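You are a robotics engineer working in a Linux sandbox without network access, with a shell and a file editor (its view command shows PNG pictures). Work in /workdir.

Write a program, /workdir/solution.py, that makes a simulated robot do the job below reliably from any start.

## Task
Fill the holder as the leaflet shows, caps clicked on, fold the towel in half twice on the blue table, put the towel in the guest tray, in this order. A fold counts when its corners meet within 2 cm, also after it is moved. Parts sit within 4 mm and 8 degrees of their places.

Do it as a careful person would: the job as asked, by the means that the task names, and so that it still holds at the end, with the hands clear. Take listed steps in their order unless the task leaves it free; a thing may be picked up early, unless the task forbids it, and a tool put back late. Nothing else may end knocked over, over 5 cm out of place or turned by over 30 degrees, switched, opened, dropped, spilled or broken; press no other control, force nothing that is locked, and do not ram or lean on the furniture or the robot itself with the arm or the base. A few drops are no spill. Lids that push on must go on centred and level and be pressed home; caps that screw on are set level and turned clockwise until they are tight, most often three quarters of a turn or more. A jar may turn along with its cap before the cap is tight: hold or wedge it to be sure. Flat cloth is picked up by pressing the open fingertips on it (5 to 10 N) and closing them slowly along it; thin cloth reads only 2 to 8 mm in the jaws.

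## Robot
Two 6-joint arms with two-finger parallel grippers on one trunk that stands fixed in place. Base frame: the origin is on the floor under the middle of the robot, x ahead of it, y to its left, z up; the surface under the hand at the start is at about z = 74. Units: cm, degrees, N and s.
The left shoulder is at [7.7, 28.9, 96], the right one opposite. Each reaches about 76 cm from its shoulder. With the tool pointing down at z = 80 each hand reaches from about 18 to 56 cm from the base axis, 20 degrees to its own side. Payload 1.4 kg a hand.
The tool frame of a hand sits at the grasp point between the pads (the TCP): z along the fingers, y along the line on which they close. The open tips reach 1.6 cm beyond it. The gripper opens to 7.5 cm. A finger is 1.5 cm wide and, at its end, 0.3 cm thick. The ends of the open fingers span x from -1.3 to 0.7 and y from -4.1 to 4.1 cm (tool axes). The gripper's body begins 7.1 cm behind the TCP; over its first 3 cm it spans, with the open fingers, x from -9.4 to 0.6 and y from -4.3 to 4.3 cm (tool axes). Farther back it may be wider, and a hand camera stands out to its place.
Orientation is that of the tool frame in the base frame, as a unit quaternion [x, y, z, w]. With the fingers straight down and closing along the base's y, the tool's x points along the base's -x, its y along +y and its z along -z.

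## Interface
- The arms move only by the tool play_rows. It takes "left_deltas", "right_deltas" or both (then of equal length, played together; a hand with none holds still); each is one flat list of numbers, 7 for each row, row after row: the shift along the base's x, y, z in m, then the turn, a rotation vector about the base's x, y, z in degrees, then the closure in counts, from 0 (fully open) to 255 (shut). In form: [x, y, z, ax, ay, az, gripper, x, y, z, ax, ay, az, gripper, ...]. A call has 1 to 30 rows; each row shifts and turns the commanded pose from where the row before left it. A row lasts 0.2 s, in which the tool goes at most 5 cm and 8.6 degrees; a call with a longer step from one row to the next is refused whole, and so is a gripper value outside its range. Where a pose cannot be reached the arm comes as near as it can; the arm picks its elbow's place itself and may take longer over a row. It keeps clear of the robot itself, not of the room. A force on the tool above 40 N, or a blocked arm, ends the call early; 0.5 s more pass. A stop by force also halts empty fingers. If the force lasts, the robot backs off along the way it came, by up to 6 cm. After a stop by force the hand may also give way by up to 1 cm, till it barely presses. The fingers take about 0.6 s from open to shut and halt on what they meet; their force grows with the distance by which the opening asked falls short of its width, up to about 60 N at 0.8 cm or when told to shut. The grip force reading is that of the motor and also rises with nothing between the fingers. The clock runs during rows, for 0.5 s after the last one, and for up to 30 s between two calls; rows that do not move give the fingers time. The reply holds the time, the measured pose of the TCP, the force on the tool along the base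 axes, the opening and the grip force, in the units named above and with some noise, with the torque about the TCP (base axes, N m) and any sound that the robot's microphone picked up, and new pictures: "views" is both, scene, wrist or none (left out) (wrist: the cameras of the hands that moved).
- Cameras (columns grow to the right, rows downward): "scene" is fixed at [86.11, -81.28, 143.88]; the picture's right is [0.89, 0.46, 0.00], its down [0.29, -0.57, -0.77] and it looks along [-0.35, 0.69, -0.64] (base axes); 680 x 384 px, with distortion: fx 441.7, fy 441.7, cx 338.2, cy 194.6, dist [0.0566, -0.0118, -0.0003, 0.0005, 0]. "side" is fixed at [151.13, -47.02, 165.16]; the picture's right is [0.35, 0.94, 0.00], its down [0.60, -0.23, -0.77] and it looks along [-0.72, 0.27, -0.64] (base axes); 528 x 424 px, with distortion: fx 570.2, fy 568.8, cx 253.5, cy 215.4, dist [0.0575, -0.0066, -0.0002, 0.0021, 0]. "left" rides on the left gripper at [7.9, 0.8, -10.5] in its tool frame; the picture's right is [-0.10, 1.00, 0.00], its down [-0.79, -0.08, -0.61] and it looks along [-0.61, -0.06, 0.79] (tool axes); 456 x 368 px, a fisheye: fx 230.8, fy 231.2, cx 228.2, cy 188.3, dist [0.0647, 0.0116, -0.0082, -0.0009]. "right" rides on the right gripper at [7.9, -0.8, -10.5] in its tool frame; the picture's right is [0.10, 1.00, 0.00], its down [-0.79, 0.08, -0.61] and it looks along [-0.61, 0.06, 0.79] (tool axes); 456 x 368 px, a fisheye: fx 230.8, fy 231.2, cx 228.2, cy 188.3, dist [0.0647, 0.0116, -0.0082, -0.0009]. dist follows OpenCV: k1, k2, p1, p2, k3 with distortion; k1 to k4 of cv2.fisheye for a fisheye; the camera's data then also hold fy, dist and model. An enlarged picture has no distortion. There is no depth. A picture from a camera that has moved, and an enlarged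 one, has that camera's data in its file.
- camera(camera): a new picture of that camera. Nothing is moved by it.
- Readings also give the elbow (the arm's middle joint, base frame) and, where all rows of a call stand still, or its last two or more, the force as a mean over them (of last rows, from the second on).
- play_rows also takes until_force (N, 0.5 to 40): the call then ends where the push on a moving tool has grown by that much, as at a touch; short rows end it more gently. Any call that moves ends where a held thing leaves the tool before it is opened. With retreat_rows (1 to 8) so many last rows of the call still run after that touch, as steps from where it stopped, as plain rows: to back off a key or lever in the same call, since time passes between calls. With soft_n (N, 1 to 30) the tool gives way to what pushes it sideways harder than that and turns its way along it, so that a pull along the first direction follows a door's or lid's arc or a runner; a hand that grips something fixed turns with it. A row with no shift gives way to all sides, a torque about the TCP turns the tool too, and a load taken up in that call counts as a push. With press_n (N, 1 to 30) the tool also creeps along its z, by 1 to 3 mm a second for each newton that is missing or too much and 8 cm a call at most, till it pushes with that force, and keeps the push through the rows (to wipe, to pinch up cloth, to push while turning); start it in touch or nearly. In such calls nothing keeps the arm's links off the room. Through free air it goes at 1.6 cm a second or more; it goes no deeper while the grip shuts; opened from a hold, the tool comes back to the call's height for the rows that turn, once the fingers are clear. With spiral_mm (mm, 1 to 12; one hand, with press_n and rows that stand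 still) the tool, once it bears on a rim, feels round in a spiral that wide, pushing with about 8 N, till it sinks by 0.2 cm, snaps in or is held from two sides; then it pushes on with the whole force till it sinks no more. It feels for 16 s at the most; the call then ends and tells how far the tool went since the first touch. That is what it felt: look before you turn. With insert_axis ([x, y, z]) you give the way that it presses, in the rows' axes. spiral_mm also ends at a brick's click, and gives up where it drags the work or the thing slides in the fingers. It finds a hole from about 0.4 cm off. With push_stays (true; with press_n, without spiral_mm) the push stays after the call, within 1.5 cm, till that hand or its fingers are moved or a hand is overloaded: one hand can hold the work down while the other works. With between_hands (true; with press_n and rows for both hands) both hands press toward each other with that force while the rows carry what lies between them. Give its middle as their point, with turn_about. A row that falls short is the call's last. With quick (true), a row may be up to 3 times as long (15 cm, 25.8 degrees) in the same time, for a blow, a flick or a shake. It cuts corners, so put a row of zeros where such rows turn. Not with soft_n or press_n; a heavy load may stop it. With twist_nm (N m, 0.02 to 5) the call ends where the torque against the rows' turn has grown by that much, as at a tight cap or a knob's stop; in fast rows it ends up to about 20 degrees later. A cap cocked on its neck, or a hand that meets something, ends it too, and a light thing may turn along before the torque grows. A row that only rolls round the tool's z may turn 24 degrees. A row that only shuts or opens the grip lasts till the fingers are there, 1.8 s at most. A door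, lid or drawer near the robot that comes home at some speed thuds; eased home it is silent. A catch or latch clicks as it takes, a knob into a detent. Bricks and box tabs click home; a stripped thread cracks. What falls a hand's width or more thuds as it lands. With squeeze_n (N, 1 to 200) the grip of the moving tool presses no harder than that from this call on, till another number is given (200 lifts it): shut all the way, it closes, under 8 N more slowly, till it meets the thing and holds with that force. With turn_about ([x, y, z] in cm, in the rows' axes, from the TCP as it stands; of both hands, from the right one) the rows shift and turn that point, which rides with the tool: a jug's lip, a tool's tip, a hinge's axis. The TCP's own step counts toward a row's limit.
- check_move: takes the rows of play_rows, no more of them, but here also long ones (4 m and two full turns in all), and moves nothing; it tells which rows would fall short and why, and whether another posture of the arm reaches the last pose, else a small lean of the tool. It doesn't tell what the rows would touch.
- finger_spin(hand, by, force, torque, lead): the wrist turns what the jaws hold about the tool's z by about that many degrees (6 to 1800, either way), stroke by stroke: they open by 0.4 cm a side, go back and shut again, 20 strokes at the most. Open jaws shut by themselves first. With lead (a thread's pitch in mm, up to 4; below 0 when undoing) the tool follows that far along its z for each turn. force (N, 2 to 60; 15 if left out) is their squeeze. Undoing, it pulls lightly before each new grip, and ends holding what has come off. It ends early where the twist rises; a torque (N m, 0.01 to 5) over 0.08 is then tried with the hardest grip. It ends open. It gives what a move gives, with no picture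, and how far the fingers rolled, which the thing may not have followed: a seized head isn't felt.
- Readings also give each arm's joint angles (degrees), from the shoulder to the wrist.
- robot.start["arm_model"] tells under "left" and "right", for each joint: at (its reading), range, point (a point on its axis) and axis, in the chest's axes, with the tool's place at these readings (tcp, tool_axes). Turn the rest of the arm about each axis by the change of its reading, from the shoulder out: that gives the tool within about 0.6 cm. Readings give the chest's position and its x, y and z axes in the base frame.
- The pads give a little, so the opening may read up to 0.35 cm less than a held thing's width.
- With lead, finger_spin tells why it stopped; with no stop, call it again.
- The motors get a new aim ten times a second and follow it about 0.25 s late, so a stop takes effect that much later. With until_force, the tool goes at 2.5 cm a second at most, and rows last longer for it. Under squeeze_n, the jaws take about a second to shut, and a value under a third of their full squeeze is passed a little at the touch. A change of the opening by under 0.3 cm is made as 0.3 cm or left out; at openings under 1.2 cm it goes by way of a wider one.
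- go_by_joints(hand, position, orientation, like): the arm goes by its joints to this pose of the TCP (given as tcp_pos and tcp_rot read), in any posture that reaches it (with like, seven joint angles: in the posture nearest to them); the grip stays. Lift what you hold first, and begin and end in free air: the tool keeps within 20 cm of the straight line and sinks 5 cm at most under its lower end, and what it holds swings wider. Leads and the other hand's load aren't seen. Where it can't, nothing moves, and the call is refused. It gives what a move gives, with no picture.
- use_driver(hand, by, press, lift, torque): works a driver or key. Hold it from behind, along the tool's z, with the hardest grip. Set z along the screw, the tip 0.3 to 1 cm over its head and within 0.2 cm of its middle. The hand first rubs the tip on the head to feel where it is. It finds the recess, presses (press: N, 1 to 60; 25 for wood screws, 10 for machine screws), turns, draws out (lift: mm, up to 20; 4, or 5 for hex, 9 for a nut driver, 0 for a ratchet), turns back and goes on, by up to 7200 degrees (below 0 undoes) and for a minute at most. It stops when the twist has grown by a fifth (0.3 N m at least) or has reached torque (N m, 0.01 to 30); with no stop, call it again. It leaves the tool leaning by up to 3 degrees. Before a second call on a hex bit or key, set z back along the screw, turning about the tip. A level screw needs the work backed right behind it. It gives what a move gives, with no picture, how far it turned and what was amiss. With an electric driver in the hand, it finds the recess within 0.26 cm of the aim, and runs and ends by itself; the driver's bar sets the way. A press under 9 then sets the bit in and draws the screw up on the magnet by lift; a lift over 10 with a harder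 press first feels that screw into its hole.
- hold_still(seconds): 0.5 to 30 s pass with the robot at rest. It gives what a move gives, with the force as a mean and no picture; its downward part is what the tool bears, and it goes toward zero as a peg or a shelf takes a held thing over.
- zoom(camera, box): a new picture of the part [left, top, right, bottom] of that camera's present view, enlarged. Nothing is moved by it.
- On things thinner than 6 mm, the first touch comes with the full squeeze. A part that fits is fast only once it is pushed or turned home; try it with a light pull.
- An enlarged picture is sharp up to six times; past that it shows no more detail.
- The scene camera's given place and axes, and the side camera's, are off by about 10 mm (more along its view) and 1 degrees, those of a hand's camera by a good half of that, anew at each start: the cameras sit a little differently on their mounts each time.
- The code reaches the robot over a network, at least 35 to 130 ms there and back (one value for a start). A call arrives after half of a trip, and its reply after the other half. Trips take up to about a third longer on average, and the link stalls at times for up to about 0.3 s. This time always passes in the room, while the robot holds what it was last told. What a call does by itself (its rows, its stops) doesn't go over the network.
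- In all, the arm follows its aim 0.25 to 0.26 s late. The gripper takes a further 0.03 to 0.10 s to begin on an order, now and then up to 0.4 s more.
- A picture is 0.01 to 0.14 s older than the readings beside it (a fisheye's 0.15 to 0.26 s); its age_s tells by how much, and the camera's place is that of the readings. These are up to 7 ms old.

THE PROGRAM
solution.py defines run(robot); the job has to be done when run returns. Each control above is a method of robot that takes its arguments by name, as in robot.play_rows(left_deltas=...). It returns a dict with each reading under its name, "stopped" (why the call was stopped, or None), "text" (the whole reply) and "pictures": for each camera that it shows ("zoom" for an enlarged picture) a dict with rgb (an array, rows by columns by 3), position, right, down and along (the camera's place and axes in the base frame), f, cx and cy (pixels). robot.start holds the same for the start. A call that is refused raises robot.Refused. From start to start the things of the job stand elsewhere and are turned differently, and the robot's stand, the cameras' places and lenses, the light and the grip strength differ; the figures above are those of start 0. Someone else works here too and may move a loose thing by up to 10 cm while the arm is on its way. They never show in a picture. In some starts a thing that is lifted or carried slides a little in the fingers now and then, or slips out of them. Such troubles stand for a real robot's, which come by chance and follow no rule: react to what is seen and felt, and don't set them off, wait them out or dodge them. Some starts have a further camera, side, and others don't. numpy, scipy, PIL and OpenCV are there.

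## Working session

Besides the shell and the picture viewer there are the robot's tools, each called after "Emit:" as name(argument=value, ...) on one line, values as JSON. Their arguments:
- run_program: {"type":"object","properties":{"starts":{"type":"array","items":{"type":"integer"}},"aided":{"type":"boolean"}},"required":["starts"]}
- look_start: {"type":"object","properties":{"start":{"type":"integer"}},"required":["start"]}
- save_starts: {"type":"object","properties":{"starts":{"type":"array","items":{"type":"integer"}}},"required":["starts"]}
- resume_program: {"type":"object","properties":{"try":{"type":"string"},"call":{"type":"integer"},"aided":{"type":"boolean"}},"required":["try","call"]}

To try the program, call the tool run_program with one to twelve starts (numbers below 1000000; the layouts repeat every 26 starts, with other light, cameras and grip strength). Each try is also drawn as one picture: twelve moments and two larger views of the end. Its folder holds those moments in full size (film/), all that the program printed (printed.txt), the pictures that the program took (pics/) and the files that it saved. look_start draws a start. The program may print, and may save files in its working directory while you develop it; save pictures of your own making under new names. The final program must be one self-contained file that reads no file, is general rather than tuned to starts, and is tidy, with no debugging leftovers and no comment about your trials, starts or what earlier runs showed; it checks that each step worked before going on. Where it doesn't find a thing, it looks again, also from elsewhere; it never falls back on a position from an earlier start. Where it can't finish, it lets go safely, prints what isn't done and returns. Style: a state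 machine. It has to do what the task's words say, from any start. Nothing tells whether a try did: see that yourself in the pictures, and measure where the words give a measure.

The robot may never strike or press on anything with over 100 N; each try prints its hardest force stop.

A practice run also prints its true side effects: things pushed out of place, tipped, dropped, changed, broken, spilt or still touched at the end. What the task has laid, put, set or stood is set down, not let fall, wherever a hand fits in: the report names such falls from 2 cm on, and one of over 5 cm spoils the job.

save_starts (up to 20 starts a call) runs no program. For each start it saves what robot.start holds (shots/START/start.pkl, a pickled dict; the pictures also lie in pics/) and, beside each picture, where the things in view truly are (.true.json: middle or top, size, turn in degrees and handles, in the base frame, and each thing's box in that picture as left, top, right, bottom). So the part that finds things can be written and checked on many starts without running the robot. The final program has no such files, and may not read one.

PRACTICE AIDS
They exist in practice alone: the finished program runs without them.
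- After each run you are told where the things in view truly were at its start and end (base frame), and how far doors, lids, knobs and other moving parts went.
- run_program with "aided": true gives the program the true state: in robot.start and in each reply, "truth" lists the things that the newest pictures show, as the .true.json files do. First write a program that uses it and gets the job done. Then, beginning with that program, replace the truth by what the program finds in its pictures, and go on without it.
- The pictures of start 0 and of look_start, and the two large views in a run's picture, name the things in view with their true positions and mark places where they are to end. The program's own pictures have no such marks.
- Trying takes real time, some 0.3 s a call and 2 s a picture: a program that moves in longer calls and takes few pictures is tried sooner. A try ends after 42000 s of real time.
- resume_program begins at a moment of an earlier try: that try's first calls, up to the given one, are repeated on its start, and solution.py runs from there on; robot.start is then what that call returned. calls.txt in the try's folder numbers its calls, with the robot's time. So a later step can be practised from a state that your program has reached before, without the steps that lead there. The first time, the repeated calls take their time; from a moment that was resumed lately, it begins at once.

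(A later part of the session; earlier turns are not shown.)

```bash
cd /workdir && ls && wc -l src/*.py && cat src/a_geometry.py && cat src/e_arm.py
```

```text
__pycache__
base.py
build.py
cal1.py
cal2.py
cal_obs.pkl
colstat.py
core.py
dev.py
ed.py
f1.py
f2.py
hdr.py
lay.py
map.py
mont.py
p1.py
p2.py
p3.py
p4.py
p5.py
p6.py
pics
resume.txt
rp.py
runs
s1.py
s10.py
s2.py
s3.py
s4.py
s5.py
s6.py
s7.py
s8.py
s9.py
see.py
shots
solution.py
src
src_016
start0
t1.py
t2.py
tb.py
tw.py
v
vw.py
x1.py
  196 src/a_geometry.py
  389 src/b_vision.py
  171 src/c_calibration.py
  409 src/d_scene.py
  286 src/e_arm.py
  281 src/f_holder.py
  121 src/h_job.py
 1853 total
"""Fill the bottle holder, click the caps on, fold the towel twice and lay it in the guest tray.

The cameras calibrate the arms on the things that stand on the table; a state machine then works
through the job and looks after every step. Units: cm, degrees, N. Poses are 4 x 4 matrices.
"""
import cv2
import numpy as np
from scipy import ndimage
from scipy.spatial import cKDTree
from scipy.spatial.transform import Rotation

HANDS = ('left', 'right')
UP = np.array([0.0, 0.0, 1.0])
TABLE_Z = 74.0


class Trouble(Exception):
    """A step did not go as planned; the state machine decides what comes next."""


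# ---------------------------------------------------------------------------------------------
# Geometry
# ---------------------------------------------------------------------------------------------

def norm(v):
    return np.linalg.norm(v, axis=-1)


def unit(v):
    return v / (norm(v)[..., None] + 1e-12)


def wrap(degrees):
    return (degrees + 180) % 360 - 180


def azimuth(v):
    return np.degrees(np.arctan2(v[..., 1], v[..., 0]))


def level(degrees):
    """The level unit vector with this azimuth."""
    a = np.radians(degrees)
    return np.stack([np.cos(a), np.sin(a), 0 * a], -1)


def at_height(point, z):
    return np.array([point[0], point[1], z], float)


def shift(v):
    v = np.asarray(v, float)
    pose = np.tile(np.eye(4), v.shape[:-1] + (1, 1))
    pose[..., :3, 3] = v
    return pose


def turn(axis, degrees):
    """Rotation about x (0), y (1) or z (2); takes arrays of angles too."""
    a = np.radians(degrees)
    i, j = (axis + 1) % 3, (axis + 2) % 3
    pose = np.tile(np.eye(4), np.shape(a) + (1, 1))
    pose[..., i, i] = pose[..., j, j] = np.cos(a)
    pose[..., j, i] = np.sin(a)
    pose[..., i, j] = -np.sin(a)
    return pose


def twist(step):
    """Pose from a shift (first three numbers) and a rotation vector (last three)."""
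    pose = shift(step[:3])
    pose[:3, :3] = Rotation.from_rotvec(step[3:], degrees=True).as_matrix()
    return pose


def difference(a, b):
    """Shift and rotation vector, along the base axes, that lead from pose a to pose b."""
    spin = Rotation.from_matrix(b[..., :3, :3] @ np.swapaxes(a[..., :3, :3], -1, -2))
    return np.concatenate([b[..., :3, 3] - a[..., :3, 3], spin.as_rotvec(degrees=True)], -1)


def stepped(pose, step):
    """The pose, shifted and turned in place along the base axes."""
    moved = twist(step) @ pose
    moved[:3, 3] = pose[:3, 3] + step[:3]
    return moved


def between(a, b, shares):
    step = difference(a, b)
    return np.array([stepped(a, step * share) for share in shares])


def raised(pose, height):
    return shift(np.multiply.outer(height, UP)) @ pose


def carry(pose, points):
    return np.asarray(points, float) @ np.swapaxes(pose[..., :3, :3], -1, -2) + (
        pose[..., None, :3, 3] if pose.ndim > 2 else pose[:3, 3])


def place(pose):
    return pose[..., :3, 3]


def flat_pose(x, y, yaw, z=TABLE_Z):
    return shift([x, y, z]) @ turn(2, yaw)


def grid(*axes):
    return np.stack(np.meshgrid(*axes, indexing='ij'), -1).reshape(-1, len(axes)).astype(float)


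inverse = np.linalg.inv
FINGERS_DOWN = np.diag([-1.0, 1.0, -1.0, 1.0])


def tool_pose(point, heading, tilt=0.0, roll=0.0):
    """Fingers down, then tilted so that they point toward the heading."""
    return shift(point) @ turn(2, heading) @ turn(1, -np.asarray(tilt)) @ turn(2, roll) @ FINGERS_DOWN


class Linkage:
    """Kinematics of one arm: yaw, three pitches, a sideways swing and a roll."""

    AXES = (2, 1, 1, 1, 0, 2)
    OFFSETS = ((0, 0, 0), (2, 0, 0), (0, 0, 26.4), (24.5, 0, 6), (0, 0, -7.4), (0, 0, 0))
    TCP = np.array([4.4, 0, 16.63])
    # Mass (kg), the link that bears it and its place on that link.
    MASSES = ((1.2, 1, (0, 0, 13.2)), (0.9, 2, (12.2, 0, 3)), (0.45, 3, (0, 0, -3.7)),
              (0.4, 4, (0, 0, -3)), (0.55, 5, (-0.5, 0, -9)))
    STIFFNESS = np.radians([80, 80, 80, 10, 10, 10])

    def __init__(self, hand):
        self.side = 1 if hand == 'left' else -1
        self.base = np.array([6.0, 30.0 * self.side, 96.0])
        self.low = np.array([-160.5 - 12.5 * self.side, -88, -88, -178, -88, -118])
        self.high = np.array([160.5 - 12.5 * self.side, 118, 85, -2, 88, 118])

    def angles(self, reading):
        q, side = reading, self.side
        return np.array([-side * q[0], q[1], q[3] - 90, q[4] - 90, side * (q[5] - 90), side * q[6]])

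    def links(self, angles):
        """Poses of the six links and of the tool."""
        pose, poses = shift(self.base), []
        for joint, (axis, offset) in enumerate(zip(self.AXES, self.OFFSETS)):
            pose = pose @ shift(offset) @ turn(axis, angles[..., joint])
            poses.append(pose)
        return np.stack(poses + [pose @ FINGERS_DOWN @ shift(self.TCP)], -3)

    def tool(self, angles):
        return self.links(angles)[..., 6, :, :]

    def joint_axes(self, links):
        return np.stack([links[..., joint, :3, axis] for joint, axis in enumerate(self.AXES)], -2)

    def torques(self, angles):
        """What gravity asks of each joint, in N m."""
        links = self.links(angles)
        axes, total = self.joint_axes(links), np.zeros(angles.shape)
        for mass, link, point in self.MASSES:
            lever = place(links[..., link, :, :] @ shift(point))[..., None, :] - place(links)[..., :6, :]
            total += (np.cross(lever, -0.0981 * mass * UP) * axes).sum(-1) * (np.arange(6) <= link)
        return total

    def strain(self, angles, point, force):
        """How far the joints must be commanded past these angles to push on a point with this force."""
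        links = self.links(angles)
        torques = (np.cross(point - place(links)[:6], force) * self.joint_axes(links)).sum(-1) / 100
        return torques / self.STIFFNESS

    def solve(self, pose):
        """Joint angles for tool poses, and how many cm farther the arm could stretch."""
        wrist = place(pose @ shift(-self.TCP)) - self.base
        yaw = azimuth(wrist)
        m = turn(2, -yaw) @ pose @ FINGERS_DOWN
        swing = -np.arcsin(np.clip(m[..., 1, 2], -1, 1))
        pitch = np.arctan2(m[..., 0, 2], m[..., 2, 2])
        roll = np.arctan2(m[..., 1, 0], m[..., 1, 1])
        out = norm(wrist[..., :2]) - 2 + 7.4 * np.sin(pitch)
        high = wrist[..., 2] + 7.4 * np.cos(pitch)
        upper, fore = 26.4, np.hypot(24.5, 6)
        cosine = (out ** 2 + high ** 2 - upper ** 2 - fore ** 2) / (2 * upper * fore)
        bend = np.arccos(np.clip(cosine, -1, 1))
        shoulder = np.arctan2(out, high) - np.arctan2(fore * np.sin(bend), upper + fore * np.cos(bend))
        elbow = bend - np.pi / 2 + np.arctan2(6, 24.5)
        rest = np.degrees(np.stack([shoulder, elbow, pitch - shoulder - elbow, swing, roll], -1))
        return wrap(np.concatenate([np.asarray(yaw)[..., None], rest], -1)), upper + fore - np.hypot(out, high)

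    def slack(self, angles):
        """Degrees left to the nearest joint limit."""
        return np.minimum(angles - self.low, self.high - angles).min(-1)


# ---------------------------------------------------------------------------------------------
# Arms: shapes, routes and moves in true (calibrated) poses
# ---------------------------------------------------------------------------------------------

FULL_OPENING = 7.5
CEILING = TABLE_Z + 8.8
ROW_UNITS = np.array([100, 100, 100, 1, 1, 1])
# Degrees by which each joint's command must turn to take up the play that friction leaves.
PLAY = np.array([0.35, 0.7, 0.7, 0.7, 0.6, 0.6])


def hand_balls(opening, side):
    """Balls (x, y, z, radius in tool axes) that fill the fingers, the gripper's body and the camera."""
    balls = [(8.6, 0.75 * side, -12, 1.6)] + [(x, 0, -12.2, 0.8) for x in (0, 2, 4, 6)]
    balls += [(-4.4, 0, z, 3.0) for z in (-11, -14, -17)]
    balls += [(x, y, -7.9, 1.4) for x in (-8.4, -5.8, -3.2, -0.7) for y in (-2.8, 0, 2.8)]
    for z, back in ((1.3, -0.5), (0.4, -1.4), (-0.7, -2.3), (-2, -3.2), (-3.6, -4.6), (-5.4, -8.6)):
        radius = max(0.3, 0.17 + 0.13 * (1.6 - z))
        for x in np.linspace(0.65 - radius, back + radius, int((0.65 - back) / 1.6) + 2):
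            balls += [(x, sign * (opening / 2 + radius), z, radius) for sign in (-1, 1)]
    return np.array(balls, float)


def eased(count):
    """Shares of a way for so many rows, gentle at both ends."""
    share = np.arange(count + 1) / count
    return share + 0.6 * share * (1 - share) * (2 * share - 1)


class Link:
    """The connection to the robot, with its newest readings."""

    def __init__(self, robot):
        self.robot = robot
        self.readings = dict(robot.start)
        self.snaps = 0

    def call(self, control, **arguments):
        try:
            reply = getattr(self.robot, control)(**arguments)
        except self.robot.Refused as refusal:
            raise Trouble(f'{control} was refused: {refusal}') from refusal
        self.readings.update(reply)
        self.snaps += 'snap' in str(reply.get('heard'))
        return reply

    def play(self, rows, **options):
        """Plays rows for one arm or both; gives the reply of the last call."""
        count = max(len(part) for part in rows.values())
        for start in range(0, count, 30):
            deltas = {f'{arm.hand}_deltas': [float(value) for value in np.ravel(part[start:start + 30])]
                      for arm, part in rows.items()}
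            reply = self.call('play_rows', **deltas, **options)
            for arm, part in rows.items():
                arm.follow(np.array(part[start:start + 30], float), reply['stopped'] or '', 'press_n' in options)
            if reply['stopped']:
                break
        return reply


class Arm:
    def __init__(self, hand, link, scene):
        self.hand, self.link, self.scene = hand, link, scene
        self.calibration = scene.calibration
        self.linkage = self.calibration.linkages[hand]
        self.closure = 0.0
        self.drift = np.eye(4)
        self.command, self.lag, self.sense = self.read_pose, np.zeros(6), np.ones(6)
        self.load = self.grasp = self.other = None

    def reading(self, name):
        return self.link.readings[f'{self.hand}_{name}']

    @property
    def angles(self):
        return self.linkage.angles(self.reading('joint angles'))

    @property
    def gap(self):
        return self.reading('finger_gap')

    @property
    def read_pose(self):
        pose = shift(self.reading('tcp_pos'))
        pose[:3, :3] = Rotation.from_quat(self.reading('tcp_rot')).as_matrix()
        return pose

    @property
    def pose(self):
        """Where the tool truly is."""
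        error = self.calibration.true_links(self.hand, self.angles)[6] @ inverse(self.linkage.tool(self.angles))
        return self.drift @ error @ self.read_pose

    def follow(self, rows, stopped, pressed):
        """Keeps track of the commanded pose and closure through rows that have been played."""
        way = [self.command]
        for row in rows:
            way += [stepped(way[-1], row[:6] * ROW_UNITS * share) for share in (0.25, 0.5, 0.75, 1)]
        self.command, self.closure = way[-1], rows[-1, 6]
        if "row's line" in stopped:
            self.command = min(way, key=lambda pose: norm(place(pose) - place(self.read_pose)))
        elif stopped or pressed:
            self.command = self.read_pose

    def catch_up(self):
        """In free air the tool rests near its command; where it does not, the command was misjudged."""
        step = difference(self.command, self.read_pose)
        astray = norm(step[:3]) > 0.9 or norm(step[3:]) > 3
        if astray:
            self.command = self.read_pose
        return astray

    def heading_to(self, point):
        return azimuth(point - self.linkage.base)

    def reach(self, poses):
        """Joint readings for true poses, and the slack that they leave."""
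        return self.calibration.angles_for(self.hand, inverse(self.drift) @ poses)

    def balls(self, angles, opening, loaded=True):
        """Centres and radii of balls that fill the forearm, the hand and its load."""
        links = self.drift @ self.calibration.true_links(self.hand, angles)
        parts = [(2, np.array([[x, 0, 5, 3.8] for x in (0, 8, 16, 24)], float)),
                 (3, np.array([[0, 0, 0, 4], [5, 0, -7.4, 3.2]])), (6, hand_balls(opening, self.linkage.side))]
        if loaded and self.load is not None:
            heights = (0.85,) if self.load.kind == CAP else (1.2, 3.5, 5.8)
            parts.append((6, np.c_[carry(self.grasp, np.outer(heights, UP)), np.full(len(heights), 1.7)]))
        centres = np.concatenate([carry(links[..., link, :, :], balls[:, :3]) for link, balls in parts], -2)
        return centres, np.concatenate([balls[:, 3] for _, balls in parts])

    def room(self, angles):
        """Clearance in transit: above all loose things, and away from the leaflet and the robot."""
        centres, radii = self.balls(angles, self.gap)
        theirs, their_radii = self.other.balls(self.other.angles, self.other.gap)
        theirs, their_radii = theirs[their_radii > 1.3], their_radii[their_radii > 1.3]
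        gap = np.minimum(centres[..., 2] - CEILING, body_gap(centres))
        gap = np.minimum(gap, self.scene.gap(centres, self.scene.things) - 1)
        gap = np.minimum(gap, (norm(centres[..., None, :] - theirs) - their_radii).min(-1) - 2)
        return (gap - radii).min(-1)

    def route(self, goal):
        """Joint waypoints from here to the goal angles that keep clear of everything."""
        start, shares = self.angles, np.linspace(0, 1, 13)[:, None]
        needed = min(0.8, *(self.room(np.array([start, goal])) - 0.4))
        if self.room(start + (goal - start) * shares).min() >= needed:
            return [start, goal]
        middle = self.calibration.true_links(self.hand, (start + goal) / 2)[6]
        heading, vias = self.heading_to(place(middle)), []
        for out, up, tilt in grid([0, -8, 8, -16, 16], [0, 4, 8, 14, 20], [0, 15, 35]):
            via, slack = self.reach(stepped(middle, np.r_[level(heading) * out + UP * up, level(heading - 90) * tilt]))
            if slack > 1:
                vias.append(via)
        for via in sorted(vias, key=lambda via: norm(via - start) + norm(via - goal)):
            if self.room(np.r_[start + (via - start) * shares, via + (goal - via) * shares]).min() >= needed:
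                return [start, via, goal]
        raise Trouble(f'the {self.hand} arm has no free route')

    def rows(self, read_poses, opening=None):
        """Rows that lead through these poses (as read); the fingers go to the opening on the way."""
        steps = difference(read_poses[:-1], read_poses[1:]) / ROW_UNITS
        closure = self.closure if opening is None else 255 * (1 - opening / FULL_OPENING)
        return np.c_[steps, np.full(len(steps), closure)]

    @staticmethod
    def row_count(read_poses, speed):
        """How many rows a finely sampled way needs at this speed (cm a row)."""
        steps = difference(read_poses[:-1], read_poses[1:])
        longest = np.maximum(norm(steps[:, :3]) / min(speed, 4.6), norm(steps[:, 3:]) / 8).max()
        return int(np.ceil(1.32 * longest * len(steps) + 1e-6))

    def play(self, rows, **options):
        """Plays rows; a stop that was not asked for is trouble."""
        reply = self.link.play({self: rows}, **options)
        stopped = reply['stopped'] or ''
        if stopped and ('left the tool' in stopped or 'until_force' not in options):
            raise Trouble(f'the {self.hand} arm stopped: {stopped}')
        return reply

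    def travel(self, goal, opening=None):
        """Goes through free air to a pose above the loose things."""
        self.drift = np.eye(4)
        angles, slack = self.reach(goal)
        if slack < -1:
            raise Trouble(f'the {self.hand} arm cannot reach that pose')
        self.lag = np.zeros(6)
        self.catch_up()
        self.pass_through(np.array(self.route(angles)), opening)
        if self.catch_up():
            self.line(goal)

    def pass_through(self, waypoints, opening):
        way = np.r_[0, np.cumsum(norm(np.diff(waypoints, axis=0)) + 1e-6)]
        ahead = difference(self.linkage.tool(waypoints[0]), self.command)

        def poses(shares):
            angles = np.stack([np.interp(shares * way[-1], way, joint) for joint in waypoints.T], -1)
            return np.array([stepped(pose, ahead * (1 - share)) for pose, share in zip(self.linkage.tool(angles), shares)])

        self.play(self.rows(poses(eased(self.row_count(poses(np.linspace(0, 1, 41)), 4.6))), opening))

    def aim_for(self, goal):
        """The joint angles to command for a true pose, given the lag that friction was seen to leave."""
        angles, slack = self.reach(goal)
        if np.min(slack) < -4:
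            raise Trouble(f'the {self.hand} arm cannot reach that pose')
        return angles + self.lag

    def leg(self, start, end, speed):
        return between(start, end, eased(self.row_count(np.array([start, end]), speed)))[1:]

    def line_rows(self, goal, speed=2.5, opening=None):
        poses = self.leg(self.command, self.linkage.tool(self.aim_for(goal)), speed)
        return self.rows(np.concatenate([[self.command], poses]), opening)

    def line(self, goal, speed=2.5, opening=None, **options):
        return self.play(self.line_rows(goal, speed, opening), **options)

    def approach(self, goal, speed=2.0):
        """Comes down to a pose with each joint turning its usual way at the end, so that its lag repeats."""
        now, angles = self.linkage.solve(self.command)[0], self.aim_for(goal)
        if not self.lag.any():
            self.sense = np.sign(angles - self.aim_for(raised(goal, 1.0)))
            self.sense[[0, 4, 5]] = 1, -1, 1
        via, end = self.linkage.tool(np.array([angles - self.sense * np.maximum(self.sense * (angles - now), PLAY), angles]))
        self.play(self.rows(np.concatenate([[self.command], self.leg(self.command, via, 2), [via], self.leg(via, end, speed)])))
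        if norm(self.miss(goal)) > 1.6:
            raise Trouble(f'something holds the {self.hand} arm back')
        self.lag = angles - self.reach(self.pose)[0]

    def miss(self, goal):
        return place(self.pose) - place(goal)

    def push(self, start, point, forces):
        """From the command `start`, at which it just touches, the tool bears down on a point with these forces."""
        angles = self.linkage.solve(start)[0]
        strain = self.linkage.strain(angles, carry(start @ inverse(self.pose), point), -UP)
        count = self.row_count(self.linkage.tool(angles + np.outer(np.linspace(*forces, 5), strain)), 1.2)
        poses = self.linkage.tool(angles + np.outer(np.linspace(*forces, count + 1), strain))
        return self.play(self.rows(np.concatenate([[self.command], poses[1:]])))

    def grip(self, opening, rows=1, **options):
        closures = np.linspace(self.closure, 255 * (1 - opening / FULL_OPENING), rows + 1)[1:]
        return self.play(np.c_[np.zeros((rows, 6)), closures], **options)

    def lifted(self, pose, opening, loaded=True):
        """The pose straight above this one at which hand and load are over the loose things."""
        balls = hand_balls(opening, self.linkage.side)
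        lowest = (carry(pose, balls[:, :3])[..., 2] - balls[:, 3]).min(-1)
        if loaded and self.load is not None:
            lowest = np.minimum(lowest, place(pose @ self.grasp)[..., 2] - 0.5)
        return raised(pose, np.maximum(CEILING + 1.0 - lowest, 0))

    def rise(self):
        """Straight up out of the work, as far as needed and as far as the arm can."""
        pose = self.pose
        way = between(pose, self.lifted(pose, self.gap), np.linspace(0, 1, 11))
        way = way[:max(1, np.argmin(np.r_[self.reach(way)[1] > -2, False]))]
        if norm(place(way[-1]) - place(pose)) > 0.5:
            self.line(way[-1])

    def park(self):
        side = self.linkage.side
        home = tool_pose([20, 50 * side, 100], 55 * side, 15)
        if norm(place(self.pose) - place(home)) > 4:
            self.rise()
            self.travel(home)

    def look(self):
        """Takes a picture with the hand's camera and lets the scene take it in."""
        picture = self.link.call('camera', camera=self.hand)['pictures'][self.hand]
        return self.take_in(picture)

    def take_in(self, picture):
        calibration = self.calibration
        view = self.scene.view(self.hand, picture, self.angles)
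        self.drift = np.eye(4)
        if self.gap > FULL_OPENING - 0.05:
            calibration.add_fingertips(view, self.read_pose)
        covers = [] if self.load is None else hulls_of(view, shape_of(self.load.kind), self.pose @ self.grasp)
        view.seen = self.scene.observe(view, covers)
        calibration.aim(view)
        drift = twist(calibration.values[calibration.blocks[self.hand][calibration.DRIFT]])
        self.drift = view.pose @ drift @ inverse(view.pose)
        return view
```

```bash
cd /workdir && cat src/f_holder.py
```

```text
# ---------------------------------------------------------------------------------------------
# Looking round, and carrying bottles and caps
# ---------------------------------------------------------------------------------------------

# The fingers' slant against a thing's own axis, and their tilt in the room that the table allows.
SLANTS = (-90, -46, -40, -32, -22, -12, 0, 10, 20, 30, 38, 45, 50, 55, 60, 65, 90)
TILT_RANGE = (-46, 65)
SWIVELS = np.arange(-105, 106, 15)
CAMERA_ON_TOOL = np.array([7.9, 0, -10.5])
FREE_SIGHT = np.array([-0.26, 0, 0.965])
CAP_SEAT = 6.2
# Offsets along and across the hand's heading; the camera is least sure of the distance.
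TRIES = ((0, 0), (-0.27, 0), (0.27, 0), (0, 0), (-0.5, 0), (0.5, 0), (-0.1, 0.22), (-0.1, -0.22), (-0.75, 0))


def viewpoints(arm, target, distances=(22, 28, 35)):
    """Free poses, with their joint angles, from which the hand's camera sees the target past the fingers."""
    swivel, tilt, roll, distance = grid([-70, -35, 0, 35, 70], [-30, -15, 0, 20, 40], [-45, 0, 45], distances).T
    poses = tool_pose(target, arm.heading_to(target) + swivel, tilt, roll)
    poses = poses @ shift(-CAMERA_ON_TOOL - np.outer(distance, FREE_SIGHT))
    angles, slack = arm.reach(poses)
    poses, angles = poses[slack > 4], angles[slack > 4]
    sight = np.linspace(place(poses @ shift(CAMERA_ON_TOOL)), target, 12, axis=1)
    free = (arm.room(angles) > 1.5) & (body_gap(sight).min(-1) > 0.5)
    return poses[free], angles[free]


def look_at(arm, target, distances=(22, 28, 35), novelty=1.0):
    """Looks at a point from a posture that is near at hand yet unlike the earlier ones."""
    poses, angles = viewpoints(arm, target, distances)
    earlier = np.array([shot[1] for shot in arm.calibration.shots[arm.hand]])
    news = norm((angles[:, None] - earlier) * (1.5, 1.5, 1.5, 1, 1, 0.6)).min(1)
    for index in np.argsort(0.3 * norm(angles - arm.angles) - novelty * np.minimum(news, 70))[:3]:
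        try:
            arm.route(angles[index])
        except Trouble:
            continue
        arm.travel(poses[index], FULL_OPENING if arm.load is None else None)
        return arm.look()
    return None


def grasp_on(kind, slant):
    """The tool's pose in a thing's axes: a bottle is held by its upper body, a cap with the very tips."""
    sine, cosine = np.sin(np.radians(slant)), np.cos(np.radians(slant))
    if kind == CAP:
        height, back = 0.4 + 0.65 * abs(sine) + 1.6 * cosine, 0.9 * sine
    else:
        height, back = np.where(abs(slant) > 47, 4.9, 4.3), 0.55 * sine
    return tool_pose(np.stack([-back, 0 * back, height], -1), 0, slant)


def stances(arm, foot, attitude, heading=None):
    """Headings and attitudes under which a thing can be gripped; a thing yet to be laid points away."""
    around = arm.heading_to(foot) + SWIVELS
    if attitude != 90:
        return grid(around, [attitude])
    if heading is None:
        return np.r_[grid(around[abs(SWIVELS) < 80], [90]), grid(around[abs(SWIVELS) > 100], [-90])]
    return np.array([[heading, 90], [heading + 180, -90]])


def grasp_options(arms, kind, foot, margin, skip, attitude=0, heading=None):
    """For each hand and slant, the cheapest stance in which the hand can come down on a thing here."""
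    options = {}
    for arm in arms:
        choices = np.array([(slant, *stance) for slant in SLANTS for stance in stances(arm, foot, attitude, heading)
                            if TILT_RANGE[0] <= wrap(slant - stance[1]) <= TILT_RANGE[1]])
        slant, headings, attitudes = choices.T
        poses = resting(kind, foot, headings, attitudes) @ grasp_on(kind, slant)
        rise = CEILING + 1.5 - foot[2] if foot[2] < CEILING - 3 else 4.5
        angles, slack = arm.reach(raised(poses, np.linspace(0, 1, 5)[:, None] * rise))
        usable = np.flatnonzero(slack.min(0) > 1.5)
        centres, radii = arm.balls(angles[:, usable], width_of(kind) + margin, loaded=False)
        things = np.minimum(arm.scene.gap(centres, skip), centres[..., 2] - TABLE_Z + 9 * (radii < 1.3)) - radii
        things, body = things.min((0, 2), initial=9), (body_gap(centres) - radii).min((0, 2), initial=9)
        towel = (arm.scene.heap_gap(centres[0]) - radii).min(-1, initial=9)
        costs = (1.5 / np.clip(things, 0.1, 2.5) + 0.5 / np.clip(body, 0.1, 2) + 0.8 * np.clip(1 - towel, 0, 4)
                 + 6 / np.minimum(slack.min(0)[usable], 12) + abs(wrap(slant - attitudes)[usable] - 5) / 25
                 + abs(wrap(headings[usable] - arm.heading_to(foot))) / 90)
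        for index in np.argsort(-costs):
            if things[index] > 0.3 and body[index] > 0.2:
                options[arm, slant[usable[index]]] = (costs[index], choices[usable[index], 1:])
    return options


class Carry:
    """One way to take a thing from where it rests to a target: hand, slant and both stances."""

    def __init__(self, thing, key, pick, target, put, final):
        self.thing, (self.arm, self.slant), self.target, self.final = thing, key, target, final
        self.cost, self.pick, self.put = pick[0] + put[0], pick[1], put[1]
        self.setbacks = 0


def pick_options(arms, thing):
    scene = arms[0].scene
    return grasp_options(arms, thing.kind, scene.foot(thing), 2.4, [thing], thing.attitude, scene.heading(thing))


def cheapest_carry(thing, picks, target, puts, final=False):
    carries = [Carry(thing, key, picks[key], target, puts[key], final) for key in picks if key in puts]
    return min(carries, key=lambda way: way.cost, default=None)


def relay(arms, thing, picks, puts=None, attitude=0):
    """A carry to a free place on the table; with `puts`, one from which another grasp reaches the goal."""
    scene = arms[0].scene
    spots = grid(np.arange(24, 66, 3), np.arange(-30, 60, 3), [TABLE_Z])
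    room = np.minimum(scene.gap(spots + UP, [thing]), scene.heap_gap(spots + UP)) - 2.5 * (attitude == 90)
    free = (room > 3.5) & (scene.inset(spots) > 5)
    awkward = -2 * np.minimum(room, 7)
    for options in (picks, puts) if puts else (picks,):
        usual = [abs(norm(spots[:, :2] - arm.linkage.base[:2]) - (34 if attitude else 42 + 0.3 * slant))
                 for arm, slant in options if attitude or abs(slant) < 90]
        awkward = awkward + np.maximum(np.min(usual or [0], 0), 6)
    best, tried = None, []
    for target in spots[free][np.argsort(awkward[free])]:
        if all(norm(target - other) > 4 for other in tried):
            tried.append(target)
            there = grasp_options(arms, thing.kind, target, 2.4, [thing], attitude)
            way = cheapest_carry(thing, picks, target, there)
            onward = cheapest_carry(thing, there, None, puts) if puts else way
            if way and onward and (best is None or way.cost + onward.cost < best.cost):
                way.cost += onward.cost
                best = way
        if len(tried) >= (8 if best else 30):
            break
    return best


def plan_carry(arms, thing, target, bottle):
    """The best next carry of a thing toward its target: straight there, or by way of the table."""
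    picks, puts = pick_options(arms, thing), grasp_options(arms, thing.kind, target, 1.0, [thing, bottle])
    if not picks or not puts:
        return None
    way = cheapest_carry(thing, picks, target, puts, True)
    if way is None or way.cost > 14:
        other = relay(arms, thing, picks, puts)
        way = other if way is None or (other and other.cost < way.cost - 2) else way
    if way is None and thing.attitude:
        way = relay(arms, thing, picks) or relay(arms, thing, picks, None, 90)
    return way


def pick_up(way):
    """Comes down on a thing, looking on the way, grips it and lifts it."""
    arm, thing, scene = way.arm, way.thing, way.arm.scene
    opening, planned, lay = width_of(thing.kind) + 2.4, scene.foot(thing), scene.heading(thing)
    nominal = grasp_on(thing.kind, way.slant)

    def grasp():
        turned = wrap(scene.heading(thing) - lay) * (thing.attitude == 90)
        if thing not in scene.things or norm(scene.foot(thing) - planned) > 1.5 or abs(turned) > 20:
            raise Trouble(f'the {NAMES[thing.kind]} has been moved')
        return resting(thing.kind, scene.foot(thing), way.pick[0] + turned, way.pick[1]) @ nominal

    arm.other.park()
    arm.travel(arm.lifted(grasp(), opening), opening)
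    seen = arm.look().seen
    arm.approach(raised(grasp(), 3.5 if thing.attitude else 2.0))
    if thing not in seen + arm.look().seen:
        scene.lose(thing, planned)
    arm.approach(grasp(), 1.0)
    arm.look()
    if norm(arm.miss(grasp())) > 0.25:
        arm.line(grasp())
    arm.grip(0, squeeze_n=45 if thing.kind == CAP else 30)
    if abs(arm.gap - width_of(thing.kind) + 0.15) > 0.5:
        gap = arm.gap
        arm.grip(opening)
        scene.lose(thing, planned)
        raise Trouble(f'the fingers closed to {gap} cm on the {NAMES[thing.kind]}')
    error = difference(np.eye(4), inverse(arm.pose) @ grasp())
    arm.load, arm.grasp = thing, twist(error * (1, 0, 1, 0, 1, 0)) @ inverse(nominal)
    scene.things.remove(thing)
    arm.rise()
    check_load(arm)


def check_load(arm):
    """Looks whether the held thing is still there and whether it has slid down between the fingers."""
    kind, view = arm.load.kind, arm.look()
    if arm.gap < width_of(kind) - 0.9:
        raise Trouble(f'the {NAMES[kind]} has left the fingers')
    held = arm.pose @ arm.grasp
    freedom = np.c_[[-UP, 0.02 * arm.pose[:3, 1]], np.zeros((2, 3))]
    fits = [fit_outline(view, shape_of(kind), raised(held, -slide), freedom, 0.5) for slide in (0, 0.6, 1.2)]
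    pose, quality, spread = max(fits, key=lambda fit: np.linalg.eigvalsh(fit[2])[0])
    slide = held[2, 3] - pose[2, 3]
    if quality > 0.25 and np.linalg.eigvalsh(spread)[0] > 3 and abs(slide) > 0.25:
        arm.grasp = inverse(arm.pose) @ raised(held, -slide)
    return [(round(held[2, 3] - p[2, 3], 2), round(q, 2), round(np.linalg.eigvalsh(s)[0], 1)) for p, q, s in fits]


def let_go(arm, margin=1.0):
    arm.grip(width_of(arm.load.kind) + margin)
    arm.load = None


def load_foot(arm):
    return place(arm.pose @ arm.grasp)


def bring(way, target):
    """Carries the load over a target, which may change with each look. Gives the pose at an offset from it."""
    arm, planned = way.arm, target()

    def over(offset):
        if norm(target() - planned) > 2:
            raise Trouble('the holder has been moved')
        return resting(arm.load.kind, target() + offset, *way.put) @ inverse(arm.grasp)

    arm.travel(arm.lifted(over(3.5 * UP), arm.gap))
    check_load(arm)
    return over


def set_down(way):
    arm, kind = way.arm, way.thing.kind
    over = bring(way, lambda: way.target)
    arm.approach(over(1.5 * UP))
    arm.line(over(-0.3 * UP), 0.5)
    middle = carry(arm.pose @ arm.grasp, middle_of(kind))
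    arm.scene.add(kind, middle, 1.3, 1.0, *way.put).failures = way.thing.failures
    let_go(arm, 2.4)
    arm.rise()
    arm.look()


def fit_in(way, target, depth):
    """Lowers the load into (or over) an opening of this depth; where it meets the rim, it tries beside."""
    arm, scene = way.arm, way.arm.scene
    over = bring(way, target)
    for attempt, (ahead, aside) in enumerate(TRIES):
        beside = level(way.put[0]) * ahead + level(way.put[0] + 90) * aside
        if attempt % 3 == 0:
            arm.approach(over((depth + 1.5) * UP))
            arm.look()
        arm.approach(over(beside + (depth + 0.5) * UP), 0.7)
        if norm(arm.miss(over(beside))[:2]) > 0.12:
            arm.line(over(beside + (depth + 1.3) * UP))
            arm.approach(over(beside + (depth + 0.5) * UP), 0.7)
        arm.line(over(beside + (depth - 0.95) * UP), 0.4)
        scene.renew_holder(sigma=0.15)
        if load_foot(arm)[2] < target()[2] + depth - 0.55:
            return over(beside)
        if attempt % 3 == 2:
            arm.line(arm.lifted(over((depth + 3) * UP), arm.gap))
            check_load(arm)
        else:
            arm.line(over(beside + (depth + 1.3) * UP))
    raise Trouble(f'the {NAMES[arm.load.kind]} does not go into its place')


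def seat_bottle(way):
    arm, scene, kind = way.arm, way.arm.scene, way.thing.kind
    arm.line(raised(fit_in(way, lambda: scene.hole(kind), HOLDER_TOP - SEAT_Z), -0.1), 0.5)
    scene.add(kind, scene.hole(kind), 2.0, 0.15).seated = True
    let_go(arm)
    arm.rise()
    arm.look()


def press_cap(way, bottle):
    """Sets the cap over the neck and bears down on it, harder and harder, till it snaps."""
    arm, scene, snaps = way.arm, way.arm.scene, way.arm.link.snaps
    fit_in(way, lambda: scene.foot(bottle) + CAP_SEAT * UP, 1.0)
    touching, foot, force = arm.read_pose, load_foot(arm), 0
    while force < 34 and arm.link.snaps == snaps and norm(load_foot(arm) - foot) < 0.5 + 0.065 * force:
        harder = force + (10 if force == 0 else 5)
        arm.push(touching, foot, (force, harder))
        force = harder
    arm.push(touching, foot, (force, 0))
    scene.renew_holder()
    bottle.capped = arm.link.snaps > snaps
    if not bottle.capped:
        raise Trouble(f'the cap does not snap onto the {NAMES[bottle.kind]}')
    let_go(arm)
    arm.rise()
    arm.look()
```

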